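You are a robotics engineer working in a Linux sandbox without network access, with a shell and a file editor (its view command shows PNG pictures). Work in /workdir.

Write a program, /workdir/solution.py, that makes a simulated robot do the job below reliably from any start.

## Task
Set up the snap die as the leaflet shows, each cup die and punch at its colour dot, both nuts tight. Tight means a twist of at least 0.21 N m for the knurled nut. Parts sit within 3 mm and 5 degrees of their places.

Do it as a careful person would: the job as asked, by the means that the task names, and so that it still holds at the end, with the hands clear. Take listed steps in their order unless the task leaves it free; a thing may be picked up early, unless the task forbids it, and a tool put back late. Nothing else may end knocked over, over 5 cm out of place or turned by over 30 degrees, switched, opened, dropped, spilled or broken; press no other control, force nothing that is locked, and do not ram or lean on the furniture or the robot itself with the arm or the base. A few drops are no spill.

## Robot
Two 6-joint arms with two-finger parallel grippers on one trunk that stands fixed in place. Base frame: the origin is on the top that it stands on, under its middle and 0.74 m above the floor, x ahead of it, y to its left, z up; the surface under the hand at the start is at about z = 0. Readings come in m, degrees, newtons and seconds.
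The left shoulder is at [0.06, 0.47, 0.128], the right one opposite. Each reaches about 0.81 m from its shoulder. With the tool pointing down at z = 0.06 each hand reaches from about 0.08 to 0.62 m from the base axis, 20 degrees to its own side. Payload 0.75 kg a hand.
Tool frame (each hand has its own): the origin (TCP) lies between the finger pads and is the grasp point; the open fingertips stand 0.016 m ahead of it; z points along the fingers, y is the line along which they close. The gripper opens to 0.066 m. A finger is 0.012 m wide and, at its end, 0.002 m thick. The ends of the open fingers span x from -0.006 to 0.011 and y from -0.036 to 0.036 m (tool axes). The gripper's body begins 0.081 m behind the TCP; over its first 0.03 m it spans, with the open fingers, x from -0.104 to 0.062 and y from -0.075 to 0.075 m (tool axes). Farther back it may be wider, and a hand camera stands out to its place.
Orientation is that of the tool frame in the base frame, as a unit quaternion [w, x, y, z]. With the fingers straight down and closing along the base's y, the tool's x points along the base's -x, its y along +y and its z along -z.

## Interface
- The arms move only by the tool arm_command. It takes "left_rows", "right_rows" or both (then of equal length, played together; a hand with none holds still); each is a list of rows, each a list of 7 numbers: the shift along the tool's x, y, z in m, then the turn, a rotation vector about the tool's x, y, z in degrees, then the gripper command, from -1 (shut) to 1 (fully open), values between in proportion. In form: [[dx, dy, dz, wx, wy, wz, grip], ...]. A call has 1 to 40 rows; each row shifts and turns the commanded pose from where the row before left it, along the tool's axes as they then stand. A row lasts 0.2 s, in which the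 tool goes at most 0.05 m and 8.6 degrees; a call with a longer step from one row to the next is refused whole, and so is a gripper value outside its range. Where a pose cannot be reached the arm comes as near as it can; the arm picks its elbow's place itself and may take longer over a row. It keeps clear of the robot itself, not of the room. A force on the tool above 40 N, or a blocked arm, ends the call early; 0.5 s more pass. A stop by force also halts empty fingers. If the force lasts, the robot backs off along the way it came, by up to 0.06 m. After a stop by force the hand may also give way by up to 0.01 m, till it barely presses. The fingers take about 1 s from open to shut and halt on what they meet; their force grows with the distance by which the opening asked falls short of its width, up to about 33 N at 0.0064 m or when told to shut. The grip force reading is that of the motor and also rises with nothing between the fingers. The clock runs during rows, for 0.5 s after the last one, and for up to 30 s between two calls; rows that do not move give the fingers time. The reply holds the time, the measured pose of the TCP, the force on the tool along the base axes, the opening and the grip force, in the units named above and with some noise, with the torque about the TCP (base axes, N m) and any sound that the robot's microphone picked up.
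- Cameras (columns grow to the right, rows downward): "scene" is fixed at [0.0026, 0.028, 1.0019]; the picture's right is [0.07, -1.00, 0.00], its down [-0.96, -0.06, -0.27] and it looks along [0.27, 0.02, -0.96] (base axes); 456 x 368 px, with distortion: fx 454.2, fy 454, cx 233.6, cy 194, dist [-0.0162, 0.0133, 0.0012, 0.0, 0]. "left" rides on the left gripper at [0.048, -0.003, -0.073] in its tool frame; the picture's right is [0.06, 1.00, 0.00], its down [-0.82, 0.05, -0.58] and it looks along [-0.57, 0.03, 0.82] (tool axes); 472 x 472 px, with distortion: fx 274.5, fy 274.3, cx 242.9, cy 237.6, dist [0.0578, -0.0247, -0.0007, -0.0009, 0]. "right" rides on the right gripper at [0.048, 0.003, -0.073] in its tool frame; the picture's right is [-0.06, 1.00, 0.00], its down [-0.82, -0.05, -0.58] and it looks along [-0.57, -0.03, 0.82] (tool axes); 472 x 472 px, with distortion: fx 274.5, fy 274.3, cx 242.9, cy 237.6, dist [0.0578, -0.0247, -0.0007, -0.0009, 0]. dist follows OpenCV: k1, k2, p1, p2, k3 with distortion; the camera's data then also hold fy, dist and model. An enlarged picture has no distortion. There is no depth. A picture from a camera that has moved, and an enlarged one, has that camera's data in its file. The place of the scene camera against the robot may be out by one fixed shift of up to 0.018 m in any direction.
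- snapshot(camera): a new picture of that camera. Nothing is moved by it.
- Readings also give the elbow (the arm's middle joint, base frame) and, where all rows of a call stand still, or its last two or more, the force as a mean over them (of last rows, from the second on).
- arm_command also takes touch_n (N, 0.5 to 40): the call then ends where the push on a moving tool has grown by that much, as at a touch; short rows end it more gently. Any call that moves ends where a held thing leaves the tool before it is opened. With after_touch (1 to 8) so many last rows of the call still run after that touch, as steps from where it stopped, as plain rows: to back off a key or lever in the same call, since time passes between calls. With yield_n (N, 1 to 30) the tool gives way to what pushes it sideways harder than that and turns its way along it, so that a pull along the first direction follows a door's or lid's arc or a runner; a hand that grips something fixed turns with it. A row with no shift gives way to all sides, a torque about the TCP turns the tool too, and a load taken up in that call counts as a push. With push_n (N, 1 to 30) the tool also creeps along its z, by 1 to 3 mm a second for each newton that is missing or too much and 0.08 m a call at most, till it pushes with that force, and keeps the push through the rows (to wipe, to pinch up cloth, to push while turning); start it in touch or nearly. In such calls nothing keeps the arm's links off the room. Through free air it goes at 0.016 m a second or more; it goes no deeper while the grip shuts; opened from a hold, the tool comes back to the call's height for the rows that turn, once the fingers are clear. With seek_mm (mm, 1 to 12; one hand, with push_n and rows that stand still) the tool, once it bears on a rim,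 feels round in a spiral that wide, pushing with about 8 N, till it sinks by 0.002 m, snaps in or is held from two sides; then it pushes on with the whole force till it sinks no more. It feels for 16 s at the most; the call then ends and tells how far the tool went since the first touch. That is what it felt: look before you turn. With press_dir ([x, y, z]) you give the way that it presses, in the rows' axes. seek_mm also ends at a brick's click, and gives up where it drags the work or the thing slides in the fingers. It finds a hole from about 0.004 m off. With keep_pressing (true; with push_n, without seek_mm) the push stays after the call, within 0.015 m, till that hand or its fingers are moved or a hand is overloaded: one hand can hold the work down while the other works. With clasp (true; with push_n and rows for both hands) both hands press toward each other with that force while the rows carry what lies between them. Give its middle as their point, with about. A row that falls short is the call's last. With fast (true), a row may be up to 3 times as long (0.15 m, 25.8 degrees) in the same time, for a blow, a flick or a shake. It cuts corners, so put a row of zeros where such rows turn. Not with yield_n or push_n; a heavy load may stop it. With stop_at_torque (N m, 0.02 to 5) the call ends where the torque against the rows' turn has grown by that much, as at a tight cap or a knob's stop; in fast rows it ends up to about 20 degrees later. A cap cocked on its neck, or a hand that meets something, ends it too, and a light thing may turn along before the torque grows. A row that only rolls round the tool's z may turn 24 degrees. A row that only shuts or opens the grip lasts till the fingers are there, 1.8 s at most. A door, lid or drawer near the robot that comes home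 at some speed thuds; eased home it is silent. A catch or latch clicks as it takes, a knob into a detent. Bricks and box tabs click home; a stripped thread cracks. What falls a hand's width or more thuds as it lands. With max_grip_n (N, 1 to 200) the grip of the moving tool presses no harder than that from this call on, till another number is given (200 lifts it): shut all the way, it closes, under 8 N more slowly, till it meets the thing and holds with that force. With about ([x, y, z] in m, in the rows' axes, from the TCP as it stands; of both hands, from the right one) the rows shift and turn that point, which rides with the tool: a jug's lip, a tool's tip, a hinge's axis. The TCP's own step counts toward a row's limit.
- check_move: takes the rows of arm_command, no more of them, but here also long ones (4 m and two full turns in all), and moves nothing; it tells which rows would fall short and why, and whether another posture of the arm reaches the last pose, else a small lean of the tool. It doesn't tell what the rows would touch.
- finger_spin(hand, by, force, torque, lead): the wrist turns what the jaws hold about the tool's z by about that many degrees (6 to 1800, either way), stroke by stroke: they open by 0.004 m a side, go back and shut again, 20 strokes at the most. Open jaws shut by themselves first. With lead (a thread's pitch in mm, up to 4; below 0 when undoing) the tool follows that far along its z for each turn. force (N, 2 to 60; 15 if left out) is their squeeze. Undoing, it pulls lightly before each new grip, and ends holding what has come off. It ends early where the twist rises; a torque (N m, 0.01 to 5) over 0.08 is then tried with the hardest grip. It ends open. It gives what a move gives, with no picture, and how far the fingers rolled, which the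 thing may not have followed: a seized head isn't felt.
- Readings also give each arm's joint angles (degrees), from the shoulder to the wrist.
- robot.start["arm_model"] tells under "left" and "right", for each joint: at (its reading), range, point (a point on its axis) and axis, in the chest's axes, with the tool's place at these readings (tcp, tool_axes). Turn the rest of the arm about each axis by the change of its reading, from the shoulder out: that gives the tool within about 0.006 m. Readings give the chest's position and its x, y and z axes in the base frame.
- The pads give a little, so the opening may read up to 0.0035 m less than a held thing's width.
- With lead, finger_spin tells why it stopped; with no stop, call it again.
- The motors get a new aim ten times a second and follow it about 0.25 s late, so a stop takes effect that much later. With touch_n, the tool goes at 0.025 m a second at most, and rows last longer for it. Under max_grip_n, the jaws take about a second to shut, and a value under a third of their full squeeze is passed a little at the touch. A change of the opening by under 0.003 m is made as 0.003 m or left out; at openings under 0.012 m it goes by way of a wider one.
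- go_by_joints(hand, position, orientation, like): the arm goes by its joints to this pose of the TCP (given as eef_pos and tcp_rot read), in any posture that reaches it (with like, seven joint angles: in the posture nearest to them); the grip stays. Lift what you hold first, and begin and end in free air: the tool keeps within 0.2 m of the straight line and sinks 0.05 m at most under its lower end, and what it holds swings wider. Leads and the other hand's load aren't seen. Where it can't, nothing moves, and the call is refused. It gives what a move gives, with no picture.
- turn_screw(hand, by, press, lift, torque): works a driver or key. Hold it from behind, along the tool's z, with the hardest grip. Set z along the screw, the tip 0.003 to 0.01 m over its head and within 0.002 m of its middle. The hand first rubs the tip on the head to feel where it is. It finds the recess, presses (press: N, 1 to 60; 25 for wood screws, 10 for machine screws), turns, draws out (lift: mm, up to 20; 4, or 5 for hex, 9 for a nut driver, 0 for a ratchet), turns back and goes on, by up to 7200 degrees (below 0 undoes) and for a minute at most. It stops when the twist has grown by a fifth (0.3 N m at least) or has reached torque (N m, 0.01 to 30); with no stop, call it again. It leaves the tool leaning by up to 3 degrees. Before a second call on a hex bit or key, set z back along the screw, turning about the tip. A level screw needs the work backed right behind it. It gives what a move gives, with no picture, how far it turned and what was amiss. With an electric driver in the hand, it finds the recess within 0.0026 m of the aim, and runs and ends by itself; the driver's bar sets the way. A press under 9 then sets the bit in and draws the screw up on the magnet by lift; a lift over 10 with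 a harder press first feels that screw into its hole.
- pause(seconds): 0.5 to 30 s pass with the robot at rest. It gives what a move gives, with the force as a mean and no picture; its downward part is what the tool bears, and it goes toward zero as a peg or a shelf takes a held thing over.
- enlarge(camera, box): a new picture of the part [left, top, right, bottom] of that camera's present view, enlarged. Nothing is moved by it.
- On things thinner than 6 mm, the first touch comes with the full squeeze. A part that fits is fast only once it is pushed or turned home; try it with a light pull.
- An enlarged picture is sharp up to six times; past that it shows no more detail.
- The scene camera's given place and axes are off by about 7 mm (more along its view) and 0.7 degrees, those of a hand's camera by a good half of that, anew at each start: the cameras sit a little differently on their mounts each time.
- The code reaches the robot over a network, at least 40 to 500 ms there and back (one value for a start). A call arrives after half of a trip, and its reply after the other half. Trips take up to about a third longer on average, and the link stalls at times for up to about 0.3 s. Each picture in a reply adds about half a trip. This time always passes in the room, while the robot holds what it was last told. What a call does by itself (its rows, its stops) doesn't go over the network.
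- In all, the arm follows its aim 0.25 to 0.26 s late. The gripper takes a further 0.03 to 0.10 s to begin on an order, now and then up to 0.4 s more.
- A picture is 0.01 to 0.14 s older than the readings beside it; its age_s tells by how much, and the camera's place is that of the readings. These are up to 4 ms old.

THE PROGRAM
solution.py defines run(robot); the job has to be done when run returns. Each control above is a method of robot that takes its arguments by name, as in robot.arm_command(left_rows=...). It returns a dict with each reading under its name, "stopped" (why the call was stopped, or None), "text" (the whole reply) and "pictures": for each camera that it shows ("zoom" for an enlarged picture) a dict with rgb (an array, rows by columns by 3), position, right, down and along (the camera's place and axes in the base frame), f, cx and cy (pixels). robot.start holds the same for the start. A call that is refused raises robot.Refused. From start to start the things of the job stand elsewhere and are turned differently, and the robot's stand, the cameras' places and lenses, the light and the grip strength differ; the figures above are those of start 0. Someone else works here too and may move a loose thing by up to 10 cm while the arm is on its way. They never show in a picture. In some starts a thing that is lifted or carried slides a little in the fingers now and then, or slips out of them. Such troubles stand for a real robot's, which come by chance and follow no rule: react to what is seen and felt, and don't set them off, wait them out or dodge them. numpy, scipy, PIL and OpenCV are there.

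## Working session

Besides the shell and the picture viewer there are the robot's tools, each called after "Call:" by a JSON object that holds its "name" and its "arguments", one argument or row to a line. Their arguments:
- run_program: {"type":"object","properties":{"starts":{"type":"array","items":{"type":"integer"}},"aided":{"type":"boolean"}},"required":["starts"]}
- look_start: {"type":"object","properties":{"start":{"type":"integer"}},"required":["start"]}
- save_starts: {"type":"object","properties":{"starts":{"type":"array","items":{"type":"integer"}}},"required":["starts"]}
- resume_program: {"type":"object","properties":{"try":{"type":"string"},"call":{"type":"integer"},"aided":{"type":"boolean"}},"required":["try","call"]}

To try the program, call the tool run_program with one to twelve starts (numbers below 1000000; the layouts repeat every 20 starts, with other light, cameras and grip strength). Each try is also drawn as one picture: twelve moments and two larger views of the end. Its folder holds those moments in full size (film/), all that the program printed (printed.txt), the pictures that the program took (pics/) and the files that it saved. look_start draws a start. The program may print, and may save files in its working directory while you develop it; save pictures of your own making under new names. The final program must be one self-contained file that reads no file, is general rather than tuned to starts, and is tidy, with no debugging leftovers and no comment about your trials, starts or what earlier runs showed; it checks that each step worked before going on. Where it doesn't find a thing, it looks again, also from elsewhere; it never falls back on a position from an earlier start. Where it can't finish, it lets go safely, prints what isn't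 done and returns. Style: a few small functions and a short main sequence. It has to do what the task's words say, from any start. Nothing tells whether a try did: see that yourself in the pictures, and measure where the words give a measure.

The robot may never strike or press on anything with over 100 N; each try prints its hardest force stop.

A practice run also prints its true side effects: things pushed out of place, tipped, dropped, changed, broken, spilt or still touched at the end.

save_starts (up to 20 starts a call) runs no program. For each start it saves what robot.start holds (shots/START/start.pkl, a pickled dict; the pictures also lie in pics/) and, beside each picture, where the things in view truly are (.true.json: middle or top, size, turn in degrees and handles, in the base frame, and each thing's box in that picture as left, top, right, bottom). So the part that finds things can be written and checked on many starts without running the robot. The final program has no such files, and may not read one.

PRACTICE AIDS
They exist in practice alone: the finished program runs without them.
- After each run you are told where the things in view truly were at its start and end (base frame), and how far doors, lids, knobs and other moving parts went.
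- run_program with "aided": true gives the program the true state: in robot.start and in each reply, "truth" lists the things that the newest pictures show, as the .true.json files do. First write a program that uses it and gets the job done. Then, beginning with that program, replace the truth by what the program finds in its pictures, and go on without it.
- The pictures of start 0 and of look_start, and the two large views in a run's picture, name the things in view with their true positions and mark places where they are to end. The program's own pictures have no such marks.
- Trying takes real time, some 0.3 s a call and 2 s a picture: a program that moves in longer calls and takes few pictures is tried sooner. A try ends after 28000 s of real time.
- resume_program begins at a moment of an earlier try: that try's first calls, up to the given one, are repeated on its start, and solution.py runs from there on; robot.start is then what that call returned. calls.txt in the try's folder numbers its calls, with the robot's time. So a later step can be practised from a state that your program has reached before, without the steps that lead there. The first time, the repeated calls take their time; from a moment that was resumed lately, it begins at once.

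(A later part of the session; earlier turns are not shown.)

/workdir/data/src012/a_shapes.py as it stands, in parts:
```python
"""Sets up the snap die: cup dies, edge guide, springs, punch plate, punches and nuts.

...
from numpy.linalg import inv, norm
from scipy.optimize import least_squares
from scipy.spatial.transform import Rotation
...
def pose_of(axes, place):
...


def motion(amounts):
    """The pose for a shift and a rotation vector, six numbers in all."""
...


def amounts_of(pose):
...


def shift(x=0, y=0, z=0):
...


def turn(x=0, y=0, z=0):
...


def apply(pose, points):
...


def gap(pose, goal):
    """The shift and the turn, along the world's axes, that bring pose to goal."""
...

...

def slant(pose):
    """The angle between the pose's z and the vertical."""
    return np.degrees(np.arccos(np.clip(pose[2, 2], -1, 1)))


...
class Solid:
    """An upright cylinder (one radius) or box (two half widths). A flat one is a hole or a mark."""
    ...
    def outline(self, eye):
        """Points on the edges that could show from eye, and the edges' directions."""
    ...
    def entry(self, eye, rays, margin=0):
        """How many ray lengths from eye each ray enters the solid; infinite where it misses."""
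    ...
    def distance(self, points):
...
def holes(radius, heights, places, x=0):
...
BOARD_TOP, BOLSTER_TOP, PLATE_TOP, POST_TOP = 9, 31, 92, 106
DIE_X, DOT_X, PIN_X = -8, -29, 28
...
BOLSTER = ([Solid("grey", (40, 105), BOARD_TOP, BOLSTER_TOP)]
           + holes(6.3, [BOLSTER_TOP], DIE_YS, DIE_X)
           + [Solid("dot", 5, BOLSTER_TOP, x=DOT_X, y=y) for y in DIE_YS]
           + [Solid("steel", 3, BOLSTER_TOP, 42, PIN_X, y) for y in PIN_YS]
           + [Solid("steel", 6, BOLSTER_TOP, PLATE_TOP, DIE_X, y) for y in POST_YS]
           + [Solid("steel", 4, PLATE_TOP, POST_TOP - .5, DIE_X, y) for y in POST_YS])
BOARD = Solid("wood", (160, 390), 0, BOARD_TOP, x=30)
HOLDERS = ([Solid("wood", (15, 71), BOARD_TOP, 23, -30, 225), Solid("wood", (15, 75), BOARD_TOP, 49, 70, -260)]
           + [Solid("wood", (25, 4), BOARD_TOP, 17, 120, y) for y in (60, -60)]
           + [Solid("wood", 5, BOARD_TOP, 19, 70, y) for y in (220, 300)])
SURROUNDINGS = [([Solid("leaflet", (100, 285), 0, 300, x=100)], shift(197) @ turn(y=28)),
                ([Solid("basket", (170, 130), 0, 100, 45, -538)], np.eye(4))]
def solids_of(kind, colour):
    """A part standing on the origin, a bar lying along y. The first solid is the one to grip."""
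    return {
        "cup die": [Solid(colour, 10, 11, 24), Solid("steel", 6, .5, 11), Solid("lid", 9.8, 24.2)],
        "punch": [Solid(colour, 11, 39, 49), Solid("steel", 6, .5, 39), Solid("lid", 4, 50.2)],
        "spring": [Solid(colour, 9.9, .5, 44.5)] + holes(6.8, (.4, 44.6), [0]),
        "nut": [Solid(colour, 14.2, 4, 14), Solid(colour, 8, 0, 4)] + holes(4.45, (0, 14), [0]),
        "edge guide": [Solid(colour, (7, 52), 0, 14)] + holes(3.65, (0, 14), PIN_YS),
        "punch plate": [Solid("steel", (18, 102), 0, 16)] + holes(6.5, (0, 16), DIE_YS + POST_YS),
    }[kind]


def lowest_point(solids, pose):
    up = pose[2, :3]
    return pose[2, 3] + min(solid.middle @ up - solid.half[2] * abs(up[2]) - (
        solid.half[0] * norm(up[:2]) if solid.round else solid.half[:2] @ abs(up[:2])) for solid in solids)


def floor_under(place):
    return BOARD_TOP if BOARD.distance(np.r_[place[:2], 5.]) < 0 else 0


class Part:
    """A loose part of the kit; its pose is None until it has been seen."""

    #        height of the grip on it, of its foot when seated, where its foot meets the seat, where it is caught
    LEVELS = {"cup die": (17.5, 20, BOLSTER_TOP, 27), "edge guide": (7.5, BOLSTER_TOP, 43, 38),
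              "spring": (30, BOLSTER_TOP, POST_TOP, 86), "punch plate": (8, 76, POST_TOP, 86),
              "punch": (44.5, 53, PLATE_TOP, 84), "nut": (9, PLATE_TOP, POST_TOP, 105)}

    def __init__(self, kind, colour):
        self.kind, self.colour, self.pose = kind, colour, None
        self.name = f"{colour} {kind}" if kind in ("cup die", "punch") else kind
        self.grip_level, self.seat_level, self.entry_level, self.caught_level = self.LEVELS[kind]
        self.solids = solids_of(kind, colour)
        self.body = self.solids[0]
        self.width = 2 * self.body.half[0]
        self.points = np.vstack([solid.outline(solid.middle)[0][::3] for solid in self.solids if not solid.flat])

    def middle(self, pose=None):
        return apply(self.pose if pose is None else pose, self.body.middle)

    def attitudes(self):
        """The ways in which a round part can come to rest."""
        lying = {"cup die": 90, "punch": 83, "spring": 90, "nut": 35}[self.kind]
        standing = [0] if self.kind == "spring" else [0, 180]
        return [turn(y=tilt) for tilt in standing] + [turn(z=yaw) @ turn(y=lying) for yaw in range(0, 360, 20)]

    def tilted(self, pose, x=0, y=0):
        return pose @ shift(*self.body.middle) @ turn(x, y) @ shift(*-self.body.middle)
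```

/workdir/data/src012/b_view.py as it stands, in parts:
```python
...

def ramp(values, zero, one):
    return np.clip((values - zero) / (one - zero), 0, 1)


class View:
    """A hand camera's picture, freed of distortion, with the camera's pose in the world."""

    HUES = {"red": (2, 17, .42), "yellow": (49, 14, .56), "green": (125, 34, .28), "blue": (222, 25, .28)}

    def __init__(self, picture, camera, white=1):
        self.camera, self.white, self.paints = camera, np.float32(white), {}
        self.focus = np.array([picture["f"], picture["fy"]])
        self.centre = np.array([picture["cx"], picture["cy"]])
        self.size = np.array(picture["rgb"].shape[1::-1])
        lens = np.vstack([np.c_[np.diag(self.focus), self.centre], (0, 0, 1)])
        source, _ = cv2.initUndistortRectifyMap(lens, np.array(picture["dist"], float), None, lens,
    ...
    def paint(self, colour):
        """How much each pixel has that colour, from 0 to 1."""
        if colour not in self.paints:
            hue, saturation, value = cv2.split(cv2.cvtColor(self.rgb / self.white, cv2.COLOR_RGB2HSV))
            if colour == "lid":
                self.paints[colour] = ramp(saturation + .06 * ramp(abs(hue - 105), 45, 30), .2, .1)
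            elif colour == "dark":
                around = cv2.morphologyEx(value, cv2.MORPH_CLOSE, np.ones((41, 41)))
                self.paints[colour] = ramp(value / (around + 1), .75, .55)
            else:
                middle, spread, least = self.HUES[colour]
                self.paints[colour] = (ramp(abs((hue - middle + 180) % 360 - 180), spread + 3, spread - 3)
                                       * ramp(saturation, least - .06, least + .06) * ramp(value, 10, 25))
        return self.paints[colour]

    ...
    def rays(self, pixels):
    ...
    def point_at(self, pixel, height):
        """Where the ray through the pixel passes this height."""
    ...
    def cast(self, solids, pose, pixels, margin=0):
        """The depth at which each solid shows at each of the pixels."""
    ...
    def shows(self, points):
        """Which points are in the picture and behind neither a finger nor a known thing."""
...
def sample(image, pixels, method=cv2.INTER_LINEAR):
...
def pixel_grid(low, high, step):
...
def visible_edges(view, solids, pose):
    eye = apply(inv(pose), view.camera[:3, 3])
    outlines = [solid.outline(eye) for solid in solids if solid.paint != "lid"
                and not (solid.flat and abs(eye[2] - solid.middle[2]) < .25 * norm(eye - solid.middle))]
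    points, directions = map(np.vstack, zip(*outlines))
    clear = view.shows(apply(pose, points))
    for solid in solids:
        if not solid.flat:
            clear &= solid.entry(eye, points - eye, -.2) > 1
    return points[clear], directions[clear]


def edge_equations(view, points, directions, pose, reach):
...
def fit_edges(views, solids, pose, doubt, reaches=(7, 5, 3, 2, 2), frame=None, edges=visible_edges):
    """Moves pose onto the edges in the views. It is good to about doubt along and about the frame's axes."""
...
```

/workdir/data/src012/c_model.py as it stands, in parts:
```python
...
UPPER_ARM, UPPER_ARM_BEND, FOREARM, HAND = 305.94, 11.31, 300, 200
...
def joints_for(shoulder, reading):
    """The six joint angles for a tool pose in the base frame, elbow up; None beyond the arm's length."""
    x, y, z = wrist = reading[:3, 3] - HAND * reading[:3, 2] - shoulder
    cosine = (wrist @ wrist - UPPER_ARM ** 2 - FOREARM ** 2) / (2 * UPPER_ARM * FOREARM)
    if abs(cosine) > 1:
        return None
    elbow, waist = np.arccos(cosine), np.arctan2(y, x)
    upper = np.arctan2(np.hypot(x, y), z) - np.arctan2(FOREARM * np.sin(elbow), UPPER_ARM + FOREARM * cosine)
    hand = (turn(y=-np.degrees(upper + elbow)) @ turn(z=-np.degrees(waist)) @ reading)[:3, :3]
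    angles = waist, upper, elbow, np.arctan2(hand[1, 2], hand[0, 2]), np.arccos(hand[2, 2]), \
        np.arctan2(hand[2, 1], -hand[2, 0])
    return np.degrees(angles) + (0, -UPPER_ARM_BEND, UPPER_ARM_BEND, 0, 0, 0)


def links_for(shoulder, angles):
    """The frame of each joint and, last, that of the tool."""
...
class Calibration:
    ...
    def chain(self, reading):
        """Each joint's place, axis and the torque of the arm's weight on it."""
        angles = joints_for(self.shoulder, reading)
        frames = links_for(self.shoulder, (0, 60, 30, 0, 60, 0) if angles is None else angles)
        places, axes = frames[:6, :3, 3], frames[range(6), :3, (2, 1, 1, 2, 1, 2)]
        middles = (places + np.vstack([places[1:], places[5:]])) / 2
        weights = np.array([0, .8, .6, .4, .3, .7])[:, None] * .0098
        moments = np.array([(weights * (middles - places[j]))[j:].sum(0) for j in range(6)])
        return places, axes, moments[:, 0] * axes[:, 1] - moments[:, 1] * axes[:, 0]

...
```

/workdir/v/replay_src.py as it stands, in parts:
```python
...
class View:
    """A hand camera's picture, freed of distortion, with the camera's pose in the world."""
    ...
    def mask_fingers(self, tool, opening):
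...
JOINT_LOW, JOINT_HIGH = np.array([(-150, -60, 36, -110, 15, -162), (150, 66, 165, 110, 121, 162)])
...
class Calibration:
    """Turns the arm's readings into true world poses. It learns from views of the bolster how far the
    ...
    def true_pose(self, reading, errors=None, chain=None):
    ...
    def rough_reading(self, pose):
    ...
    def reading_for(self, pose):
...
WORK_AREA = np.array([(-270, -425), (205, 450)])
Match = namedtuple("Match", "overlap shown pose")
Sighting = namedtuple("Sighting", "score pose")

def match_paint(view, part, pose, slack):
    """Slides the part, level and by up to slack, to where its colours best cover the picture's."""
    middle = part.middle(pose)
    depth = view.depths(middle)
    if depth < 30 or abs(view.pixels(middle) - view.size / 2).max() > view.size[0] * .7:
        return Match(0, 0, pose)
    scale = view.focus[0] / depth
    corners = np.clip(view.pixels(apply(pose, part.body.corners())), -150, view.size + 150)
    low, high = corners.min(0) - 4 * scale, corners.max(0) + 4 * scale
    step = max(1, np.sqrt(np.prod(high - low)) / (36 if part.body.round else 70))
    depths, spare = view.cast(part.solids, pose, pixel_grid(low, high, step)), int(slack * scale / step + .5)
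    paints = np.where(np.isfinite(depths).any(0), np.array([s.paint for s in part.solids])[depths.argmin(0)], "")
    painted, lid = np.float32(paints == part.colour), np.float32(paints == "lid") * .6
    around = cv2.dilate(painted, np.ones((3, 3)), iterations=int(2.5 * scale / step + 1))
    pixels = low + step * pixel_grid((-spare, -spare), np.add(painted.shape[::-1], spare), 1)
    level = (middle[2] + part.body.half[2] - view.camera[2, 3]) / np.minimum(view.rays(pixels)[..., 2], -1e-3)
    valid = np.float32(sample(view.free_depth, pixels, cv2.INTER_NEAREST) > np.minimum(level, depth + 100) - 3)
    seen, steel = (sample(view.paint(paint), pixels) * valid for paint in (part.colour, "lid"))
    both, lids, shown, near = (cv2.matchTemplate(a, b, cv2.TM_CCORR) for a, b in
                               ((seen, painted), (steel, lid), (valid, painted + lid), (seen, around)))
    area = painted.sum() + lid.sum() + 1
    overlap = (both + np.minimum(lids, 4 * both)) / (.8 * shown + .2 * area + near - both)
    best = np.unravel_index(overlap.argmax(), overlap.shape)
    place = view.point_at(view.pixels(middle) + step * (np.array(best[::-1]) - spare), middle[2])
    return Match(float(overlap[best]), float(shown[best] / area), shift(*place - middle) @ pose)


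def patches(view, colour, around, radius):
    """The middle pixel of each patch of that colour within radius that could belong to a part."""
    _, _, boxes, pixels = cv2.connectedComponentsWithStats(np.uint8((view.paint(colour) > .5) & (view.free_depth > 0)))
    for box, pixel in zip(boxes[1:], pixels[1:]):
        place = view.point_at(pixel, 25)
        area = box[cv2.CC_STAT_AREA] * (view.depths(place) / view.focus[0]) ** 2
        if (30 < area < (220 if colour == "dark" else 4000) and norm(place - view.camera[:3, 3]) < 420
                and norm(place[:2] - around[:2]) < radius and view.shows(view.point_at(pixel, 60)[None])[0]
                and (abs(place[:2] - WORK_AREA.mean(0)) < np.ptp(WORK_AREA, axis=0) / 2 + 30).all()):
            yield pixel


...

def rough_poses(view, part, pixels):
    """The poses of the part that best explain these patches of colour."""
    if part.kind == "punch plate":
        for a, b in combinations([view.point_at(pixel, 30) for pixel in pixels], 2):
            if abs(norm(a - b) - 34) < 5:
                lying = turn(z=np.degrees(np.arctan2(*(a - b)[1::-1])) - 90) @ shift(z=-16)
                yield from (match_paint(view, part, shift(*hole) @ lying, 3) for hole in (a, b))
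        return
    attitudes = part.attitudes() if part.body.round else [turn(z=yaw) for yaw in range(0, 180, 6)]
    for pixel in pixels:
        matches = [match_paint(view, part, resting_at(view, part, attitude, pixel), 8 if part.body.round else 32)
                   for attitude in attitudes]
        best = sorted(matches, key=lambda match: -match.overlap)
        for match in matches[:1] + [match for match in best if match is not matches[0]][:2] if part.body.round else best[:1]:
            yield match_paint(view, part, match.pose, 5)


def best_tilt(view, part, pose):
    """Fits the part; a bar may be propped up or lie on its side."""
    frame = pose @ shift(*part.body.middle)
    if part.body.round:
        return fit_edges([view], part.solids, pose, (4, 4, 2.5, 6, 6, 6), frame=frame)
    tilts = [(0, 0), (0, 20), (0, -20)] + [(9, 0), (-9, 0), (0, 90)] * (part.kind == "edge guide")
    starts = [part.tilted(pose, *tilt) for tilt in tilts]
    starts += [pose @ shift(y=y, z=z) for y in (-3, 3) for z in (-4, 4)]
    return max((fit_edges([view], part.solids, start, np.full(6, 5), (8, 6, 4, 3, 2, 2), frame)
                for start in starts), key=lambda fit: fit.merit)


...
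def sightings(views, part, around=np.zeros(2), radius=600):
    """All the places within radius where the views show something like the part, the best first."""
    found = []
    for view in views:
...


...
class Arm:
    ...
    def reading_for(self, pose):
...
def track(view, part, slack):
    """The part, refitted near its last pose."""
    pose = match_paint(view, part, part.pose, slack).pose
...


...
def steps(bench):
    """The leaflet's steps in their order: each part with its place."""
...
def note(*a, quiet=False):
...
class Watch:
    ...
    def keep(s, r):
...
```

View /workdir/v/a.png

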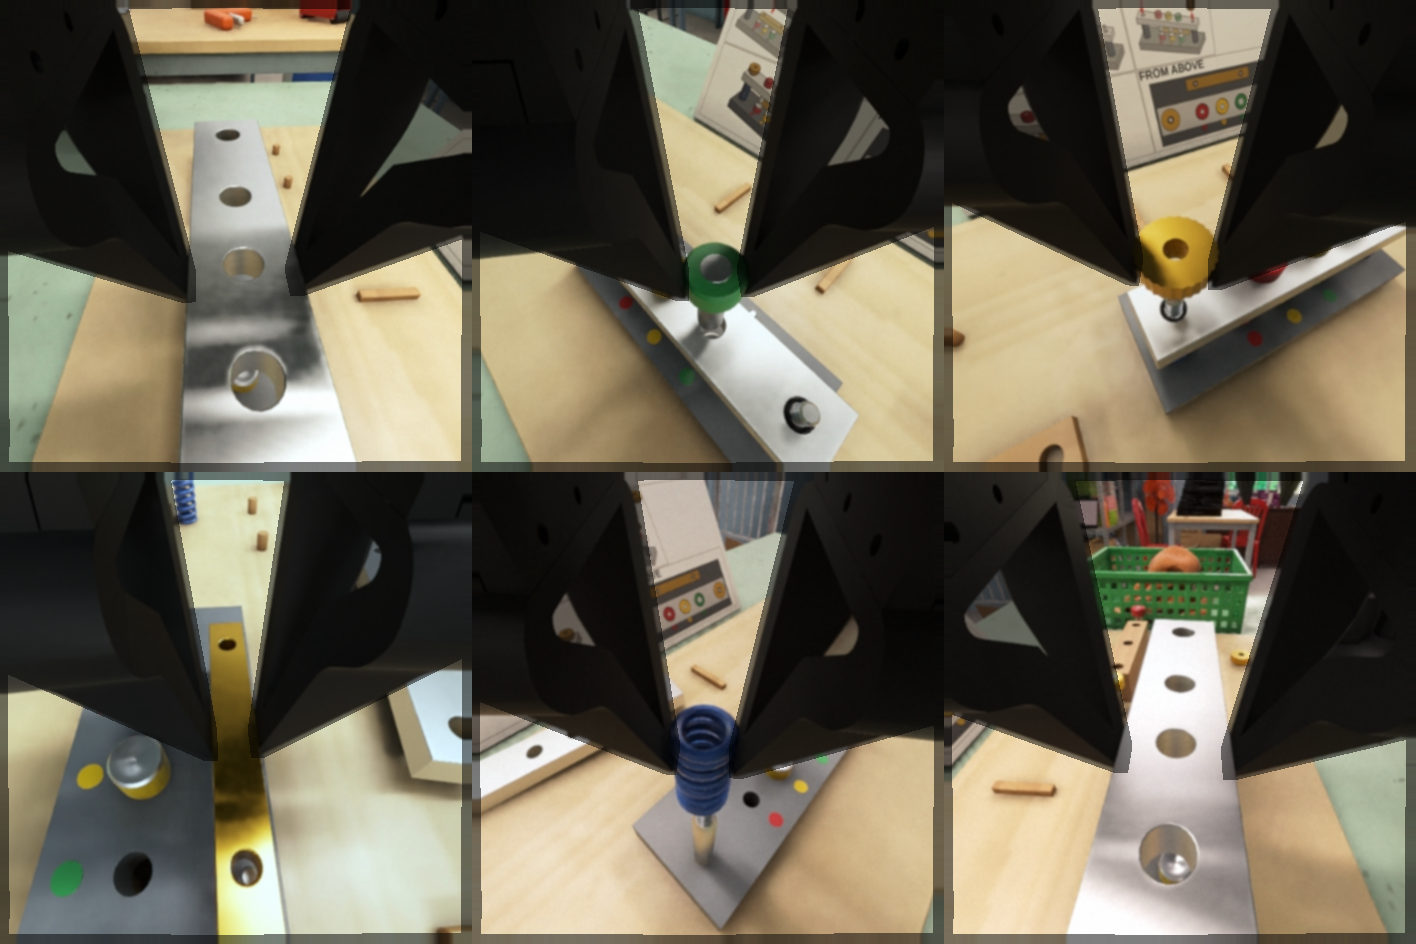

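```bash
cd /workdir && python - <<'E'
import re
def sub(f,a,b,n=1):
    s=open(f).read(); assert s.count(a)>=1,(f,a); open(f,'w').write(s.replace(a,b) if n==0 else s.replace(a,b,n))
f='src/a_shapes.py'
sub(f,"from scipy.optimize import least_squares","from scipy.optimize import least_squares, nnls")
sub(f,'''def slant(pose):''','''def between(start, end, stride, angle=8):
    """Poses on the straight way from start to end, at most stride and angle apart, without the start."""
    step = amounts_of(inv(start) @ end)
    count = int(max(norm(step[:3]) / stride, norm(step[3:]) / angle)) + 1
    return [start @ motion(step * (index + 1) / count) for index in range(count)]


def ramp(values, zero, one):
    return np.clip((values - zero) / (one - zero), 0, 1)


def slant(pose):''')
sub(f,'''        "cup die": [Solid(colour, 10, 11, 24), Solid("steel", 6, .5, 11), Solid("lid", 9.8, 24.2)],
        "punch": [Solid(colour, 11, 39, 49), Solid("steel", 6, .5, 39), Solid("lid", 4, 50.2)],
        "spring": [Solid(colour, 9.9, .5, 44.5)] + holes(6.8, (.4, 44.6), [0]),
        "nut": [Solid(colour, 14.2, 4, 14), Solid(colour, 8, 0, 4)] + holes(4.45, (0, 14), [0]),''',
'''        "cup die": [Solid(colour, 9.8, 10.8, 23.3), Solid("steel", 6, .8, 10.8),
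                    Solid("lid", 9.8, 23.4), Solid("lid", 9.1, 25)],
        "punch": [Solid(colour, 10.7, 39.9, 50), Solid("steel", 5.9, 2.3, 39.9), Solid("lid", 4.1, 50.1)],
        "spring": [Solid(colour, 10.1, .4, 44.6)] + holes(6.8, (.3, 44.7), [0]),
        "nut": [Solid(colour, 14.3, 5, 14), Solid(colour, 8, 0, 5)] + holes(4.1, (0, 14), [0]),''')
sub(f,'''SURROUNDINGS = [''','''SUPPORTS = [BOARD, BOLSTER[0], Solid("steel", (18, 102), 76, PLATE_TOP, DIE_X),
            Solid("wood", (15, 71), BOARD_TOP, 12, -30, 225), *HOLDERS[:4]]
SURROUNDINGS = [''')
s=open(f).read()
a=s.index('def lowest_point'); 
s=s[:a]+'''def floor_under(place):
    return BOARD_TOP if BOARD.distance(np.r_[place[:2], 5.]) < 0 else 0


def distances(things, points):
    """How far each point is from the nearest of the things, each a list of solids with its pose."""
    middle = points.reshape(-1, 3).mean(0)
    reach = norm(points - middle, axis=-1).max() + 40
    nearest = np.full(points.shape[:-1], 99.)
    for solids, pose in things:
        back = inv(pose)
        near = [solid for solid in solids if not solid.flat and solid.distance(apply(back, middle)) < reach]
        local = apply(back, points) if near else None
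        for solid in near:
            np.minimum(nearest, solid.distance(local), out=nearest)
    return nearest


class Part:
    """A loose part of the kit; its pose is None while it isn't known."""

    # The height of the grip on the part; that of its foot when seated, first meeting the seat and safely on it.
    LEVELS = {"cup die": (16.5, 20, BOLSTER_TOP, 26.5), "edge guide": (7.5, BOLSTER_TOP, 43, 37),
              "spring": (25, BOLSTER_TOP, POST_TOP, 70), "punch plate": (8, 76, POST_TOP, 82),
              "punch": (42, 53, PLATE_TOP, 72), "nut": (7.5, PLATE_TOP, POST_TOP, 101.5)}

    def __init__(self, kind, colour):
        self.kind, self.colour, self.pose = kind, colour, None
        self.name = f"{colour} {kind}" if kind in ("cup die", "punch") else kind
        self.grip_level, self.seat_level, self.entry_level, self.caught_level = self.LEVELS[kind]
        self.solids = solids_of(kind, colour)
        self.body = self.solids[0]
        self.width = 2 * self.body.half[0]
        self.points = np.vstack([solid.outline(solid.middle)[0][::2] for solid in self.solids if not solid.flat])
        self.points[self.points[:, 2] < 2.5, 2] = 0

    def middle(self, pose=None):
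        return apply(self.pose if pose is None else pose, self.body.middle)

    def bottom(self, pose):
        return apply(pose, self.points)[:, 2].min()

    def attitudes(self):
        """The ways in which the part can come to rest; for a bar, the level ones."""
        if not self.body.round:
            return [turn(z=yaw) for yaw in range(0, 180, 6)]
        lying = {"cup die": [90], "punch": [83], "spring": [90], "nut": [38, 90]}[self.kind]
        standing = [0] if self.kind == "spring" else [0, 180]
        return ([turn(y=tilt) for tilt in standing]
                + [turn(z=yaw) @ turn(y=tilt) for tilt in lying for yaw in range(0, 360, 20)])

    def tilted(self, pose, x=0, y=0):
        return pose @ shift(*self.body.middle) @ turn(x, y) @ shift(*-self.body.middle)


'''
open(f,'w').write(s)
f='src/b_view.py'
sub(f,'''def ramp(values, zero, one):
    return np.clip((values - zero) / (one - zero), 0, 1)


''','')
sub(f,'''"yellow": (49, 14, .56)''','''"yellow": (46, 16, .57)''')
sub(f,'''                middle, spread, least = self.HUES[colour]
''','''                middle, spread, least = self.HUES[colour]
                least -= .14 * ramp(hue, 47, 52) if colour == "yellow" else 0
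''')
sub(f,'''    outlines = [solid.outline(eye) for solid in solids if solid.paint != "lid"
                and not (solid.flat and abs(eye[2] - solid.middle[2]) < .25 * norm(eye - solid.middle))]''',
'''    outlines = [solid.outline(eye) for solid in solids
                if not solid.flat or abs(eye[2] - solid.middle[2]) > .25 * norm(eye - solid.middle)]''')
sub(f,'''        if not solid.flat:
            clear &= solid.entry(eye, points - eye, -.2) > 1
''','''        if not solid.flat:
            clear &= solid.entry(eye, points - eye, -.2) > 1
        elif solid.paint == "lid":
            clear &= solid.entry(eye, points - eye) > .995
''')
f='src/c_model.py'
sub(f,'''in the base frame, elbow up; None beyond the arm's length."""''','''in the base frame, elbow up; stretched out if it is too far."""''')
sub(f,'''    cosine = (wrist @ wrist - UPPER_ARM ** 2 - FOREARM ** 2) / (2 * UPPER_ARM * FOREARM)
    if abs(cosine) > 1:
        return None
''','''    cosine = np.clip((wrist @ wrist - UPPER_ARM ** 2 - FOREARM ** 2) / (2 * UPPER_ARM * FOREARM), -1, 1)
''')
sub(f,'''        angles = joints_for(self.shoulder, reading)
        frames = links_for(self.shoulder, (0, 60, 30, 0, 60, 0) if angles is None else angles)
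''','''        frames = links_for(self.shoulder, joints_for(self.shoulder, reading))
''')
E
cat > src/d_find.py <<'E'
# ---------------------------------------------------------------- finding parts

WORK_AREA = np.array([(-290, -425), (205, 470)])
Match = namedtuple("Match", "overlap shown pose")
Sighting = namedtuple("Sighting", "score pose")


def match_paint(view, part, pose, slack):
    """Slides the part, level and by up to slack, to where its colours best cover the picture's."""
    middle = part.middle(pose)
    depth = view.depths(middle)
    if depth < 30 or abs(view.pixels(middle) - view.size / 2).max() > view.size[0] * .7:
        return Match(0, 0, pose)
    scale = view.focus[0] / depth
    corners = np.clip(view.pixels(apply(pose, part.body.corners())), -150, view.size + 150)
    low, high = corners.min(0) - 4 * scale, corners.max(0) + 4 * scale
    step = max(1, np.sqrt(np.prod(high - low)) / (36 if part.body.round else 70))
    depths, spare = view.cast(part.solids, pose, pixel_grid(low, high, step)), int(slack * scale / step + .5)
    paints = np.where(np.isfinite(depths).any(0), np.array([s.paint for s in part.solids])[depths.argmin(0)], "")
    painted, lid = np.float32(paints == part.colour), np.float32(paints == "lid") * .6
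    around = cv2.dilate(painted, np.ones((3, 3)), iterations=int(2.5 * scale / step + 1))
    pixels = low + step * pixel_grid((-spare, -spare), np.add(painted.shape[::-1], spare), 1)
    level = (middle[2] + part.body.half[2] - view.camera[2, 3]) / np.minimum(view.rays(pixels)[..., 2], -1e-3)
    valid = np.float32(sample(view.free_depth, pixels, cv2.INTER_NEAREST) > np.minimum(level, depth + 100) - 3)
    seen, steel = (sample(view.paint(paint), pixels) * valid for paint in (part.colour, "lid"))
    both, lids, shown, lids_shown, near = (
        cv2.matchTemplate(a, b, cv2.TM_CCORR)
        for a, b in ((seen, painted), (steel, lid), (valid, painted), (valid, lid), (seen, around)))
    area = painted.sum() + lid.sum() + 1
    overlap = (both + np.minimum(lids, 4 * both)) / (.8 * (shown + lids_shown) + .2 * area + near - both)
    best = np.unravel_index(overlap.argmax(), overlap.shape)
    place = view.point_at(view.pixels(middle) + step * (np.array(best[::-1]) - spare), middle[2])
    return Match(float(overlap[best]), float(shown[best] / max(painted.sum(), 150 * (scale / step) ** 2)),
                 shift(*place - middle) @ pose)


def patches(view, colour, around, radius):
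    """The middle pixel of each patch of that colour within radius that could belong to a part."""
    _, _, boxes, pixels = cv2.connectedComponentsWithStats(np.uint8((view.paint(colour) > .5) & (view.free_depth > 0)))
    for box, pixel in zip(boxes[1:], pixels[1:]):
        place = view.point_at(pixel, 25)
        area = box[cv2.CC_STAT_AREA] * (view.depths(place) / view.focus[0]) ** 2
        if (30 < area < (220 if colour == "dark" else 4000) and norm(place - view.camera[:3, 3]) < 420
                and norm(place[:2] - around[:2]) < radius and view.shows(view.point_at(pixel, 100)[None])[0]
                and (abs(place[:2] - WORK_AREA.mean(0)) < np.ptp(WORK_AREA, axis=0) / 2 + 30).all()):
            yield pixel


def resting_poses(view, part, attitude, pixel):
    """Where the part, turned like this and with its middle on the pixel's ray, could rest."""
    middle = part.middle(attitude)
    height = middle[2] - part.bottom(attitude)
    places = [view.point_at(pixel, height)]
    places = places if BOARD.distance(np.r_[places[0][:2], 0] * (1, 1, 0) + (0, 0, 5)) > 0 or abs(places[0][0] + 130) < 15 else []
    for solid in SUPPORTS:
        place = view.point_at(pixel, height + solid.middle[2] + solid.half[2])
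        if (abs(place - solid.middle)[:2] < solid.half[:2] + (2 if part.body.round else (30, 60))).all():
            places.append(place)
    return [shift(*place - middle) @ attitude for place in places or [view.point_at(pixel, height)]]


def rough_poses(view, part, pixels):
    """The poses of the part that best explain these patches of colour."""
    if part.kind == "punch plate":
        for a, b in combinations([view.point_at(pixel, 30) for pixel in pixels], 2):
            if abs(norm(a - b) - 34) < 5:
                lying = turn(z=np.degrees(np.arctan2(*(a - b)[1::-1])) - 90) @ shift(z=-16)
                yield from (match_paint(view, part, shift(*hole) @ lying, 3) for hole in (a, b))
        return
    for pixel in pixels:
        matches = sorted((match_paint(view, part, pose, 8 if part.body.round else 32) for attitude in part.attitudes()
                          for pose in resting_poses(view, part, attitude, pixel)), key=lambda match: -match.overlap)
        upright = [match for match in matches if slant(match.pose) < 1]
        for match in upright[:2] + [match for match in matches if slant(match.pose) > 1][:2]:
            yield match_paint(view, part, match.pose, 5)


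def best_tilt(view, part, pose):
    """Fits the part; a bar may be propped up or lie on its side."""
    frame = pose @ shift(*part.body.middle)
    if part.body.round:
        return fit_edges([view], part.solids, pose, (4, 4, 2.5, 6, 6, 6), frame=frame)
    tilts = [(0, 0), (0, 20), (0, -20)] + [(9, 0), (-9, 0), (0, 90)] * (part.kind == "edge guide")
    starts = [part.tilted(pose, *tilt) for tilt in tilts]
    starts += [pose @ shift(y=y, z=z) for y in (-3, 3) for z in (-4, 4)]
    return max((fit_edges([view], part.solids, start, np.full(6, 5), (8, 6, 4, 3, 2, 2), frame)
                for start in starts), key=lambda fit: fit.merit)


def rate(views, part, fit):
    """How well the fit and the views that show its place bear out that the part is there, from 0 to about 1."""
    matches = [match_paint(view, part, fit.pose, 3) for view in views]
    weights = [match.shown * ramp(norm(part.middle(fit.pose) - view.camera[:3, 3]), 520, 150) ** 2
               for match, view in zip(matches, views)]
    overlap = np.dot(weights, [match.overlap for match in matches]) / (sum(weights) + .1)
    return Sighting(overlap * (.5 + .8 * fit.share), fit.pose)


def sightings(views, part, around=np.zeros(2), radius=600):
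    """All the places within radius where the views show something like the part, the best first."""
    found = []
    for view in views:
        known = [view.pixels(part.middle(pose)) for score, pose in found if score > .7]
        fresh = [pixel for pixel in patches(view, part.colour, around, radius)
                 if all(norm(pixel - other) > 10 for other in known)]
        for match in rough_poses(view, part, fresh):
            place = part.middle(match.pose)
            if (match.overlap > .3 and (np.clip(place[:2], *WORK_AREA) == place[:2]).all()
                    and BOLSTER[0].distance(apply(match.pose, part.points)).min() > -6):
                found.append(rate(views, part, best_tilt(view, part, match.pose)))
    return sorted(found, key=lambda sighting: -sighting.score)


def track(view, part, slack):
    """The part, refitted near its last pose."""
    pose = match_paint(view, part, part.pose, slack).pose
    return rate([view], part, fit_edges([view], part.solids, pose, (3, 3, 1.5, 2, 2, 2), frame=shift(*part.middle(pose))))


def settled(view, part, pose):
    """Takes a part that nearly stands square or nearly rests on something to do so exactly."""
    up = np.eye(3)[abs(pose[2, :3]).argmax()] * np.sign(pose[2, :3])
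    lean = np.cross(pose[:3, :3] @ up, (0, 0, 1))
    square = norm(lean) < (.13 * abs(up[2]) if part.body.round else .035)
    attitude = motion(np.r_[0, 0, 0, np.degrees(lean) * square]) @ pose_of(pose[:3, :3], 0)
    rest = min(resting_poses(view, part, attitude, view.pixels(part.middle(pose))),
               key=lambda rest: norm(part.middle(rest) - part.middle(pose)))
    if norm(part.middle(rest) - part.middle(pose)) > 7 or not (square or part.body.round):
        return shift(z=max(0, -part.bottom(pose))) @ pose
    tilt = .2 if square else 2
    return fit_edges([view], part.solids, rest, (3, 3, .4, tilt, tilt, 3), (4, 3, 2, 2), shift(*part.middle(rest))).pose


E
python - <<'E'
f='/workdir/src/d_find.py'; s=open(f).read()
a=s.index("    places = [view.point_at(pixel, height)]"); b=s.index("def rough_poses")
s=s[:a]+'''    places, overhang = [view.point_at(pixel, height)], 2 if part.body.round else np.array([30, 60])
    if (abs(places[0] - BOARD.middle)[:2] < BOARD.half[:2] - 10).all():
        places = []
    for solid in SUPPORTS:
        place = view.point_at(pixel, height + solid.middle[2] + solid.half[2])
        if (abs(place - solid.middle)[:2] < solid.half[:2] + overhang).all():
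            places.append(place)
    return [shift(*place - middle) @ attitude for place in places or [view.point_at(pixel, height)]]


'''+s[b:]
open(f,'w').write(s)
E
cat t1.py dv.py | head -60
```

```text
import pickle,glob,time,sys
for f in 'a_shapes b_view c_model'.split(): exec(open(f'/workdir/src/{f}.py').read())
np.set_printoptions(precision=2,suppress=True,linewidth=170)
def cam(p):
    u,_,v=np.linalg.svd(np.array([p['right'],p['down'],p['along']],float).T); return pose_of(u@v,np.array(p['position'])*1000)
def rd(r,h): return pose_of(Rotation.from_quat(np.roll(r[h+'_tcp_rot'],-1)).as_matrix(),np.array(r[h+'_eef_pos'])*1000)
if __name__=='__main__':
  DS={}
  for s in (0,2,3,4,6,8,9,11,14,15,18,21):
    L=pickle.load(open(f'runs/009_start{s}/log.pkl','rb')); st=L[0]['start']; DS[s]=[]
    for h,sg in(('left',1),('right',-1)):
        t0=time.time(); E=[e for e in L[1:] if e['cam']==h]
        given=inv(rd(st,h))@cam(st['pictures'][h]); mount=fit_fingers([st['pictures'][h]]+[e['pic'] for e in E[:4]],given,66)
        C=Calibration(np.array([60,470*sg,128.])); o=[]; obs=[]
        for e in E[:4]:
            r=cam(e['pic'])@inv(given); tool=C.true_pose(r); v=View(e['pic'],tool@mount); v.mask_fingers(tool,66)
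            f=search_bolster(v); o.append('%.2f/%d'%(f.share,f.count)); 
            if f.share>.4: C.learn(r,inv(f.pose)@tool,f.information); obs.append((r,inv(f.pose)@tool))
        res=np.array([amounts_of(C.true_pose(r)@inv(p)) for r,p in obs]); ex=[]
        for e in E:
            r=cam(e['pic'])@inv(given); tool=C.true_pose(r); v=View(e['pic'],tool@mount); v.mask_fingers(tool,66)
            f=fit_edges([v],BOLSTER,np.eye(4),np.repeat((4,1),3))
            if e['tag']=='sur': ex.append('%.1f(%.1f)'%(norm(f.pose[:3,3]),f.share))
            DS[s].append(dict(h=h,pic=e['pic'],tool=tool,mount=mount,fix=f.pose,share=f.share,count=f.count))
        print(s,h[0],(mount-given)[:3,3],*o,abs(res).max(0),*ex,'%.0fs'%(time.time()-t0))
  pickle.dump(DS,open('ds.pkl','wb'))
# dev drawing helpers (exec after the sources)
def overlay(view,items,scale=3,box=None,pad=12,size=None):
    im=cv2.resize(np.uint8(view.rgb[...,::-1]),None,fx=scale,fy=scale,interpolation=cv2.INTER_CUBIC); U=[]
    for k,(solids,pose) in enumerate(items):
        P,_=visible_edges(view,solids,pose)
        if not len(P): continue
        u=view.pixels(apply(pose,P)); U.append(u)
        for p in u: cv2.circle(im,tuple(np.int32(((p+.5)*scale-.5)*16)),14,[(255,0,255),(255,255,0),(0,0,255)][k%3],-1,cv2.LINE_AA,4)
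    if box is None and U:
        U=np.vstack(U); c=(U.min(0)+U.max(0))/2; r=(U.max(0)-U.min(0)).max()/2+pad; box=[*(c-r),*(c+r)]
    if box is not None:
        x0,y0,x1,y1=np.int32(np.array(box)*scale); b=400*scale
        im=cv2.copyMakeBorder(im,b,b,b,b,cv2.BORDER_CONSTANT)[y0+b:y1+b,x0+b:x1+b]
    im=im[::-1,::-1].copy()
    return cv2.resize(im,(size,size),interpolation=cv2.INTER_AREA) if size else im
def sheet(ims,cols,name):
    ims=list(ims)
    while len(ims)%cols: ims.append(ims[0]*0)
    cv2.imwrite(name,np.vstack([np.hstack(ims[i:i+cols]) for i in range(0,len(ims),cols)]))
def dsview(d,fix=True):
    tool=(inv(d['fix']) if fix and d['share']>.45 else np.eye(4))@d['tool']; v=View(d['pic'],tool@d['mount']); v.mask_fingers(tool,66); return v
```

```bash
cd /workdir && sed -i 's/\[::2\] for solid in self.solids if not solid.flat\])/[::2] for solid in self.solids if solid.paint != "dark"])/' src/a_shapes.py && cat > src/e_arm.py <<'E'
# ---------------------------------------------------------------- the arm

FULL_OPENING, CRUISING_HEIGHT = 66, 126

# Friction keeps each joint behind its command by its play; the shoulder's play and sag grow with the reach.
PLAY, SHOULDER_PLAY, SHOULDER_SAG = np.array([.13, .45, .45, .15, .28, .15]), .0017, -.0018
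LEAST_REVERSAL = np.array([.03, .08, .06, .08, .08, .1])
# For exact work each joint backs off, comes in its usual way and stops a little short.
USUAL_WAYS = np.array([1, 1, 1, -1, -1, 1])
BACK_OFF, SHORT = np.array([(.3, .8, .5, .4, .45, .6), (.06, .15, .12, .1, .1, .2)])


class Trouble(Exception):
    """A step has not worked out."""


def hand_points(opening):
    """Points on the fingers and the hand's body in the tool frame, and the room that each should keep."""
    points = []
    for z in (16, 10, 3, -5, -15, -27, -40, -55, -70):
        back = min(16 - z, 68)
        xs = np.linspace(min(-3, -1.5 - .34 * back), max(9, 8.1 + .22 * back), 3 if z > -20 else 5)
        points += product(xs, np.outer((1, -1), opening / 2 + np.array([.05 * back, 2.4 + .4 * back])).ravel(), [z])
    points += product((-25, 0, 25), np.linspace(-76, 76, 13), (-81, -108))
    points += product((42, 53, 64), (-12, 0, 12), (-74, -96))
    points += product((-104, -82, -60), (-25, 0, 25), (-105, -150))
    points += product((-40, 40), (-40, 0, 40), (-140, -180, -220))
    points = np.array(points)
    return points, np.clip((10 - points[:, 2]) * .08, 0, 7)


def camera_pose(picture):
    axes = np.array([picture[name] for name in ("right", "down", "along")]).T
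    return pose_of(Rotation.from_matrix(axes).as_matrix(), 1000 * np.array(picture["position"]))


class Arm:
    """One arm with its hand and camera. Poses given to it and by it are true ones, in the world frame;
    its readings and its aim, the pose last commanded, are in the base frame."""

    def __init__(self, robot, side):
        self.robot, self.side, self.sign = robot, side, 1 if side == "left" else -1
        self.shoulder = 1000 * np.add(robot.start["arm_model"][side]["point"][1], robot.start["chest position"])
        self.calibration = Calibration(self.shoulder)
        self.take_in(robot.start)
        self.aim, self.ways, self.trim = self.reading, np.zeros(6), np.zeros(6)
        self.mount, self.white = inv(self.reading) @ camera_pose(robot.start["pictures"][side]), 1
        self.jaws, self.held, self.grasp, self.first_grasp = FULL_OPENING, None, None, None

    def take_in(self, reply):
        axes = Rotation.from_quat(np.roll(reply[f"{self.side}_tcp_rot"], -1)).as_matrix()
        self.reading = pose_of(axes, 1000 * np.array(reply[f"{self.side}_eef_pos"]))
        self.angles = joints_for(self.shoulder, self.reading)
        self.opening = 1000 * reply[f"{self.side}_grip_width"]
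        self.reply = reply  #D

    def pose(self):
        return self.calibration.true_pose(self.reading)

    def angles_for(self, pose):
        return joints_for(self.shoulder, self.calibration.reading_for(pose))

    def reading_at(self, angles):
        return links_for(self.shoulder, angles)[-1]

    def strain(self, pose):
        """How awkward the pose is for this arm: 0 when easy, infinite when out of reach."""
        angles = joints_for(self.shoulder, self.calibration.rough_reading(pose))
        spare = np.minimum(angles - JOINT_LOW, JOINT_HIGH - angles)
        return np.inf if spare.min() < 0 else (ramp(spare, np.array([20, 12, 35, 50, 12, 30]), 0) ** 2).sum()

    def send(self, steps, **options):
        """Plays the steps and keeps track of the aim; tells whether they ran to their end."""
        grip = 2 * self.jaws / FULL_OPENING - 1
        for first in range(0, len(steps), 40):
            rows = [[*map(float, np.r_[step[:3] / 1000, step[3:], grip])] for step in steps[first:first + 40]]
            reply = self.robot.arm_command(**{f"{self.side}_rows": rows}, **options)
            self.take_in(reply)
            for step in steps[first:first + 40]:
                self.aim = self.aim @ motion(step)
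            if reply["stopped"] or "seek_mm" in options:
                touched = "row's line" in str(reply["stopped"])
                self.aim = shift(z=self.reading[2, 3] - self.aim[2, 3]) @ self.aim if touched else self.reading
                self.ways = np.zeros(6)
                return False
        return True

    def lead(self, angles):
        """How far each joint's command has to run ahead of it."""
        shoulder = np.eye(6)[1] * norm((self.reading_at(angles)[:3, 3] - self.shoulder)[:2])
        return self.trim + SHOULDER_SAG * shoulder + self.ways * (PLAY + SHOULDER_PLAY * shoulder)

    def follow(self, *legs, **options):
        """Follows the legs, each a list of joint angles. Where a joint reverses, its command leaps the play."""
        last, furthest, commands = self.angles, self.angles, []
        for leg in legs:
            for index, angles in enumerate(leg):
                ways = np.where(abs(angles - furthest) > LEAST_REVERSAL, np.sign(angles - furthest), self.ways)
                furthest = np.where((angles - furthest) * ways > 0, angles, furthest)
                leap, self.ways = index == 0 and (ways != self.ways).any(), ways
                commands += [place + self.lead(place) for place in [last] * int(leap) + [angles]]
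                last = angles
        aims = [self.aim]
        for command in commands:
            aims += between(aims[-1], self.reading_at(command), 48, 8.3)
        return self.send([amounts_of(inv(a) @ b) for a, b in zip(aims, aims[1:])], **options)

    def leg(self, start, end, stride=25):
        """The joint angles along the straight line between two sets of them."""
        return [joints_for(self.shoulder, reading)
                for reading in between(self.reading_at(start), self.reading_at(end), stride, 7)]

    def line(self, goal, stride=25, **options):
        return self.follow(self.leg(self.angles, self.angles_for(goal), stride), **options)

    def approach(self, goal, *legs):
        """Goes along the legs and then straight to the goal, the joints ending in their usual ways."""
        away, near = self.angles_for(goal) - USUAL_WAYS * np.array([BACK_OFF, SHORT])
        self.finish(*legs, self.leg(legs[-1][-1] if legs else self.angles, away), [(away + 3 * near) / 4, near])

    def finish(self, *legs):
        """Follows legs that end in free air, and learns from where the joints come to rest."""
        if not self.follow(*legs):
            self.check_grip()
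            raise Trouble("the arm was stopped on its way")
        self.trim = self.trim + joints_for(self.shoulder, self.aim) - self.angles - self.lead(self.angles)

    def reach(self, goal, point=(0, 0, 0), within=.6):
        """Brings the tool, and above all this point of it, to the goal: by forward nudges where they can do it."""
        def miss(angles):
            return gap(self.reading_at(angles) @ shift(*point), wanted) * (1, 1, .4, .6, .6, .8)

        wanted = self.calibration.reading_for(goal) @ shift(*point)
        for _ in range(7):
            error = miss(self.angles)
            if norm(error) < within:
                break
            effects = np.array([error - miss(self.angles + way * .1) for way in np.diag(USUAL_WAYS)]).T * 10
            advance = nnls(np.vstack([effects, .3 * np.eye(6)]), np.r_[error, np.zeros(6)])[0]
            if (self.ways == USUAL_WAYS).all() and advance.max() < 1 and norm(error - effects @ advance) < .8 * within:
                self.finish([self.angles + USUAL_WAYS * advance])
            else:
                self.approach(goal)
            note("  reach", error, advance, "->", miss(self.angles), quiet=True)  #D

    def lowest(self, pose):
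        points = hand_points(FULL_OPENING)[0]
        if self.held:
            points = np.vstack([points, apply(self.grasp, self.held.points)])
        return apply(pose, points)[:, 2].min()

    def raised(self, pose):
        """The pose moved straight up toward the cruising height, as far as the arm reaches."""
        for rise in np.arange(CRUISING_HEIGHT - self.lowest(pose), 0, -8):
            if self.strain(shift(z=rise) @ pose) < np.inf:
                return shift(z=rise) @ pose
        return pose

    def travel(self, goal, jaws=None):
        """Rises, sets the jaws, goes over everything by the joints and comes down to the goal."""
        if jaws not in (None, self.jaws):
            if self.lowest(self.pose()) < CRUISING_HEIGHT - 10:
                self.line(self.raised(self.pose()), 35)
            self.jaws = jaws
        first, last = (self.angles_for(self.raised(pose)) for pose in (self.pose(), goal))
        over = np.linspace(first, last, 30)
        for angles in over:
            reading = self.reading_at(angles)
            missing = max(0, CRUISING_HEIGHT - self.lowest(self.calibration.true_pose(reading)))
            angles[1] -= np.degrees(missing / norm((reading[:3, 3] - self.shoulder)[:2]))
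        poses = [self.reading_at(angles) for angles in over]
        legs = [amounts_of(inv(a) @ b) for a, b in zip(poses, poses[1:])]
        marks = np.cumsum([0] + [max(norm(leg[:3]) / (30 if self.held else 40), norm(leg[3:]) / 7.5, 1e-6) for leg in legs])
        stops = np.linspace(0, marks[-1], int(marks[-1]) + 2)[1:]
        self.approach(goal, self.leg(self.angles, over[0], 30),
                      np.array([np.interp(stops, marks, column) for column in over.T]).T)

    def roll(self, angle, stride=23.9, **options):
        """Turns the wrist's last joint alone."""
        count, self.ways[5] = int(abs(angle) / stride) + 1, np.sign(angle)
        return self.send([np.r_[np.zeros(5), angle / count]] * count, **options)

    def set_jaws(self, opening):
        self.jaws = opening
        self.send([np.zeros(6)])

    def fits_jaws(self, part):
        return part.width - 5 < self.opening < part.width + 6

    def check_grip(self):
        if self.held and not self.fits_jaws(self.held):
            raise Trouble("it slipped out of the fingers")

    def picture(self):
        picture = self.robot.snapshot(camera=self.side)["pictures"][self.side]
        return dict(picture, reading=self.reading, opening=self.opening)

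    def view_of(self, picture):
        tool = self.calibration.true_pose(picture["reading"])
        view = View(picture, tool @ self.mount, self.white)
        view.mask_fingers(tool, picture["opening"])
        return view


E
cat > src/f_plan.py <<'E'
# ---------------------------------------------------------------- choosing grips

PICK_SPARE, RELEASE_SPARE = 14, 10
Hold = namedtuple("Hold", "cost tool pose")
Move = namedtuple("Move", "cost arm pick place to_seat")


def grips_on(part):
    """Tool poses in the part's frame, each under a name; grips of one name sit alike in the hand."""
    pinch, pitches = shift(x=-3, z=-12), np.arange(-180, 180, 7.5)
    if part.body.round:
        sides = [(0, turn(z=spin)) for spin in range(0, 360, 10)]
    else:
        rolls = {"edge guide": (0, 90), "punch plate": (0, 15, -15)}[part.kind]
        sides = [((roll, spin), turn(y=roll) @ turn(z=spin)) for roll in rolls for spin in (90, -90)]
    return ([(name, pitch) for name, _ in sides for pitch in pitches],
            np.array([shift(z=part.grip_level) @ side @ turn(y=180 - pitch) @ pinch
                      for _, side in sides for pitch in pitches]))


def holds_at(arm, part, pose, things, rise, spare):
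    """The best hold under each grip's name for this arm on the part at pose. The hand has to reach it and the
    rise above it, and to be clear of the things on its way down, with the jaws wider than the part by spare."""
    names, grips = grips_on(part)
    facing, options, holds = arm.reading[:3, 1], [], {}
    for name, tool in zip(names, pose @ grips):
        if tool[2, 2] < -.62 and abs(tool[2, 1]) < .45:
            tool = shift(z=min(3, 5 * abs(tool[2, 0]))) @ tool
            cost = max(arm.strain(tool), arm.strain(shift(z=rise) @ tool))
            cost += 5 * (1 + tool[2, 2]) + 4 * tool[2, 1] ** 2 + 3 * max(0, tool[2, 0]) + .05 * (1 - tool[:3, 1] @ facing)
            options.append((cost, name, tool))
    points, room = hand_points(part.width + spare)
    for cost, name, tool in sorted(options, key=lambda option: option[0]):
        if cost < (holds[name].cost if name in holds else np.inf):
            cloud = apply(tool, points) + np.outer((0, 14, 30, 55, 85), (0, 0, 1))[:, None]
            clear = (distances(things, cloud) - room).min()
            above = (cloud[0, :, 2] - room).min() - floor_under(tool[:3, 3])
            cost += 3 * ramp(clear, 7, -3) ** 2 + 3 * (clear < 0)
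            if clear > -3 and above > 0 and cost < (holds[name].cost if name in holds else np.inf):
                holds[name] = Hold(cost, tool, pose)
    return holds


def best_holds(tables):
    """Joins tables of holds, keeping the best under each name."""
    return dict(sorted((entry for table in tables for entry in table.items()), key=lambda entry: -entry[1].cost))


def seat_holds(arm, part, seat, things):
    ways = [np.eye(4)] if part.body.round else [np.eye(4), turn(z=180)]
    if part.kind in ("spring", "edge guide"):
        ways += [part.tilted(way, y=180) for way in ways]
    rise = part.entry_level - part.seat_level + 15
    holds = best_holds(holds_at(arm, part, shift(z=5) @ seat @ way, things, rise, RELEASE_SPARE) for way in ways)
    return {(side, pitch): hold for (side, pitch), hold in holds.items() if not (part.kind == "punch plate" and side[0])}


def resting_places(part, things):
    """Free places on the board to put the part down on, in each of the ways that could help."""
    headings = [turn(z=yaw) for yaw in range(0, 360, 45)]
    if part.body.round:
        lying = [heading @ turn(y=83 if part.kind == "punch" else 90) for heading in headings]
        attitudes = [np.eye(4)] + (lying if slant(part.pose) > 45 else [])
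    elif 45 < slant(part.pose) < 135:
        attitudes = [yaw @ turn(x=end) for yaw in headings for end in (90, -90)] + headings
    else:
        upper = turn(y=180 * (slant(part.pose) > 90))
        attitudes = [yaw @ turn(y=roll) @ upper for yaw in headings
                     for roll in (0, 15, -15)[:3 if abs(part.pose[2, 0]) > .14 else 1]]
    for attitude, side in product(attitudes, (-120, 0, 120)):
        poses = [shift(x, y, BOARD_TOP - part.bottom(attitude)) @ shift(*-part.middle(attitude)[:2])
                 @ attitude for x in (-100, -80, -60, 75) for y in range(side - 45, side + 46, 15)]
        clear = distances(things, np.array([apply(pose, part.points) for pose in poses])).min(1)
        merit = np.minimum(clear, 38) - [abs(pose[1, 3] - side) * .1 + abs(pose[0, 3] + 85) * .03 for pose in poses]
        if clear[merit.argmax()] > 14:
            yield poses[merit.argmax()]


def cheapest(starts, ends, extra, to_seat):
    """The cheapest move of one arm with one grip from a table of holds to another."""
    return min((Move(hold.cost + ends[arm][name].cost + extra, arm, hold, ends[arm][name], to_seat)
                for arm in starts for name, hold in starts[arm].items() if name in ends[arm]),
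               key=lambda move: move.cost, default=Move(np.inf, None, None, None, False))


def plan(arms, part, seat, things):
    """The next move toward the seat: straight there, or by way of a place where the part can be taken anew."""
    def holds(pose):
        return {arm: holds_at(arm, part, pose, things, 35, PICK_SPARE) for arm in arms}

    here, seats = holds(part.pose), {arm: seat_holds(arm, part, seat, things) for arm in arms}
    moves = [cheapest(here, seats, 0, True)]
    if moves[0].cost > 2.5:
        stops = [holds(pose) for pose in resting_places(part, things)]
        onward = [cheapest(stop, seats, 0, True).cost for stop in stops]
        onward = [min([cost] + [cheapest(stop, other, 2.5 + rest, False).cost for other, rest in zip(stops, onward)])
                  for stop, cost in zip(stops, onward)]
        moves += [cheapest(here, stop, 2.5 + rest, False) for stop, rest in zip(stops, onward)]
    return min(moves, key=lambda move: move.cost)


E
```

```text
(no output)
```

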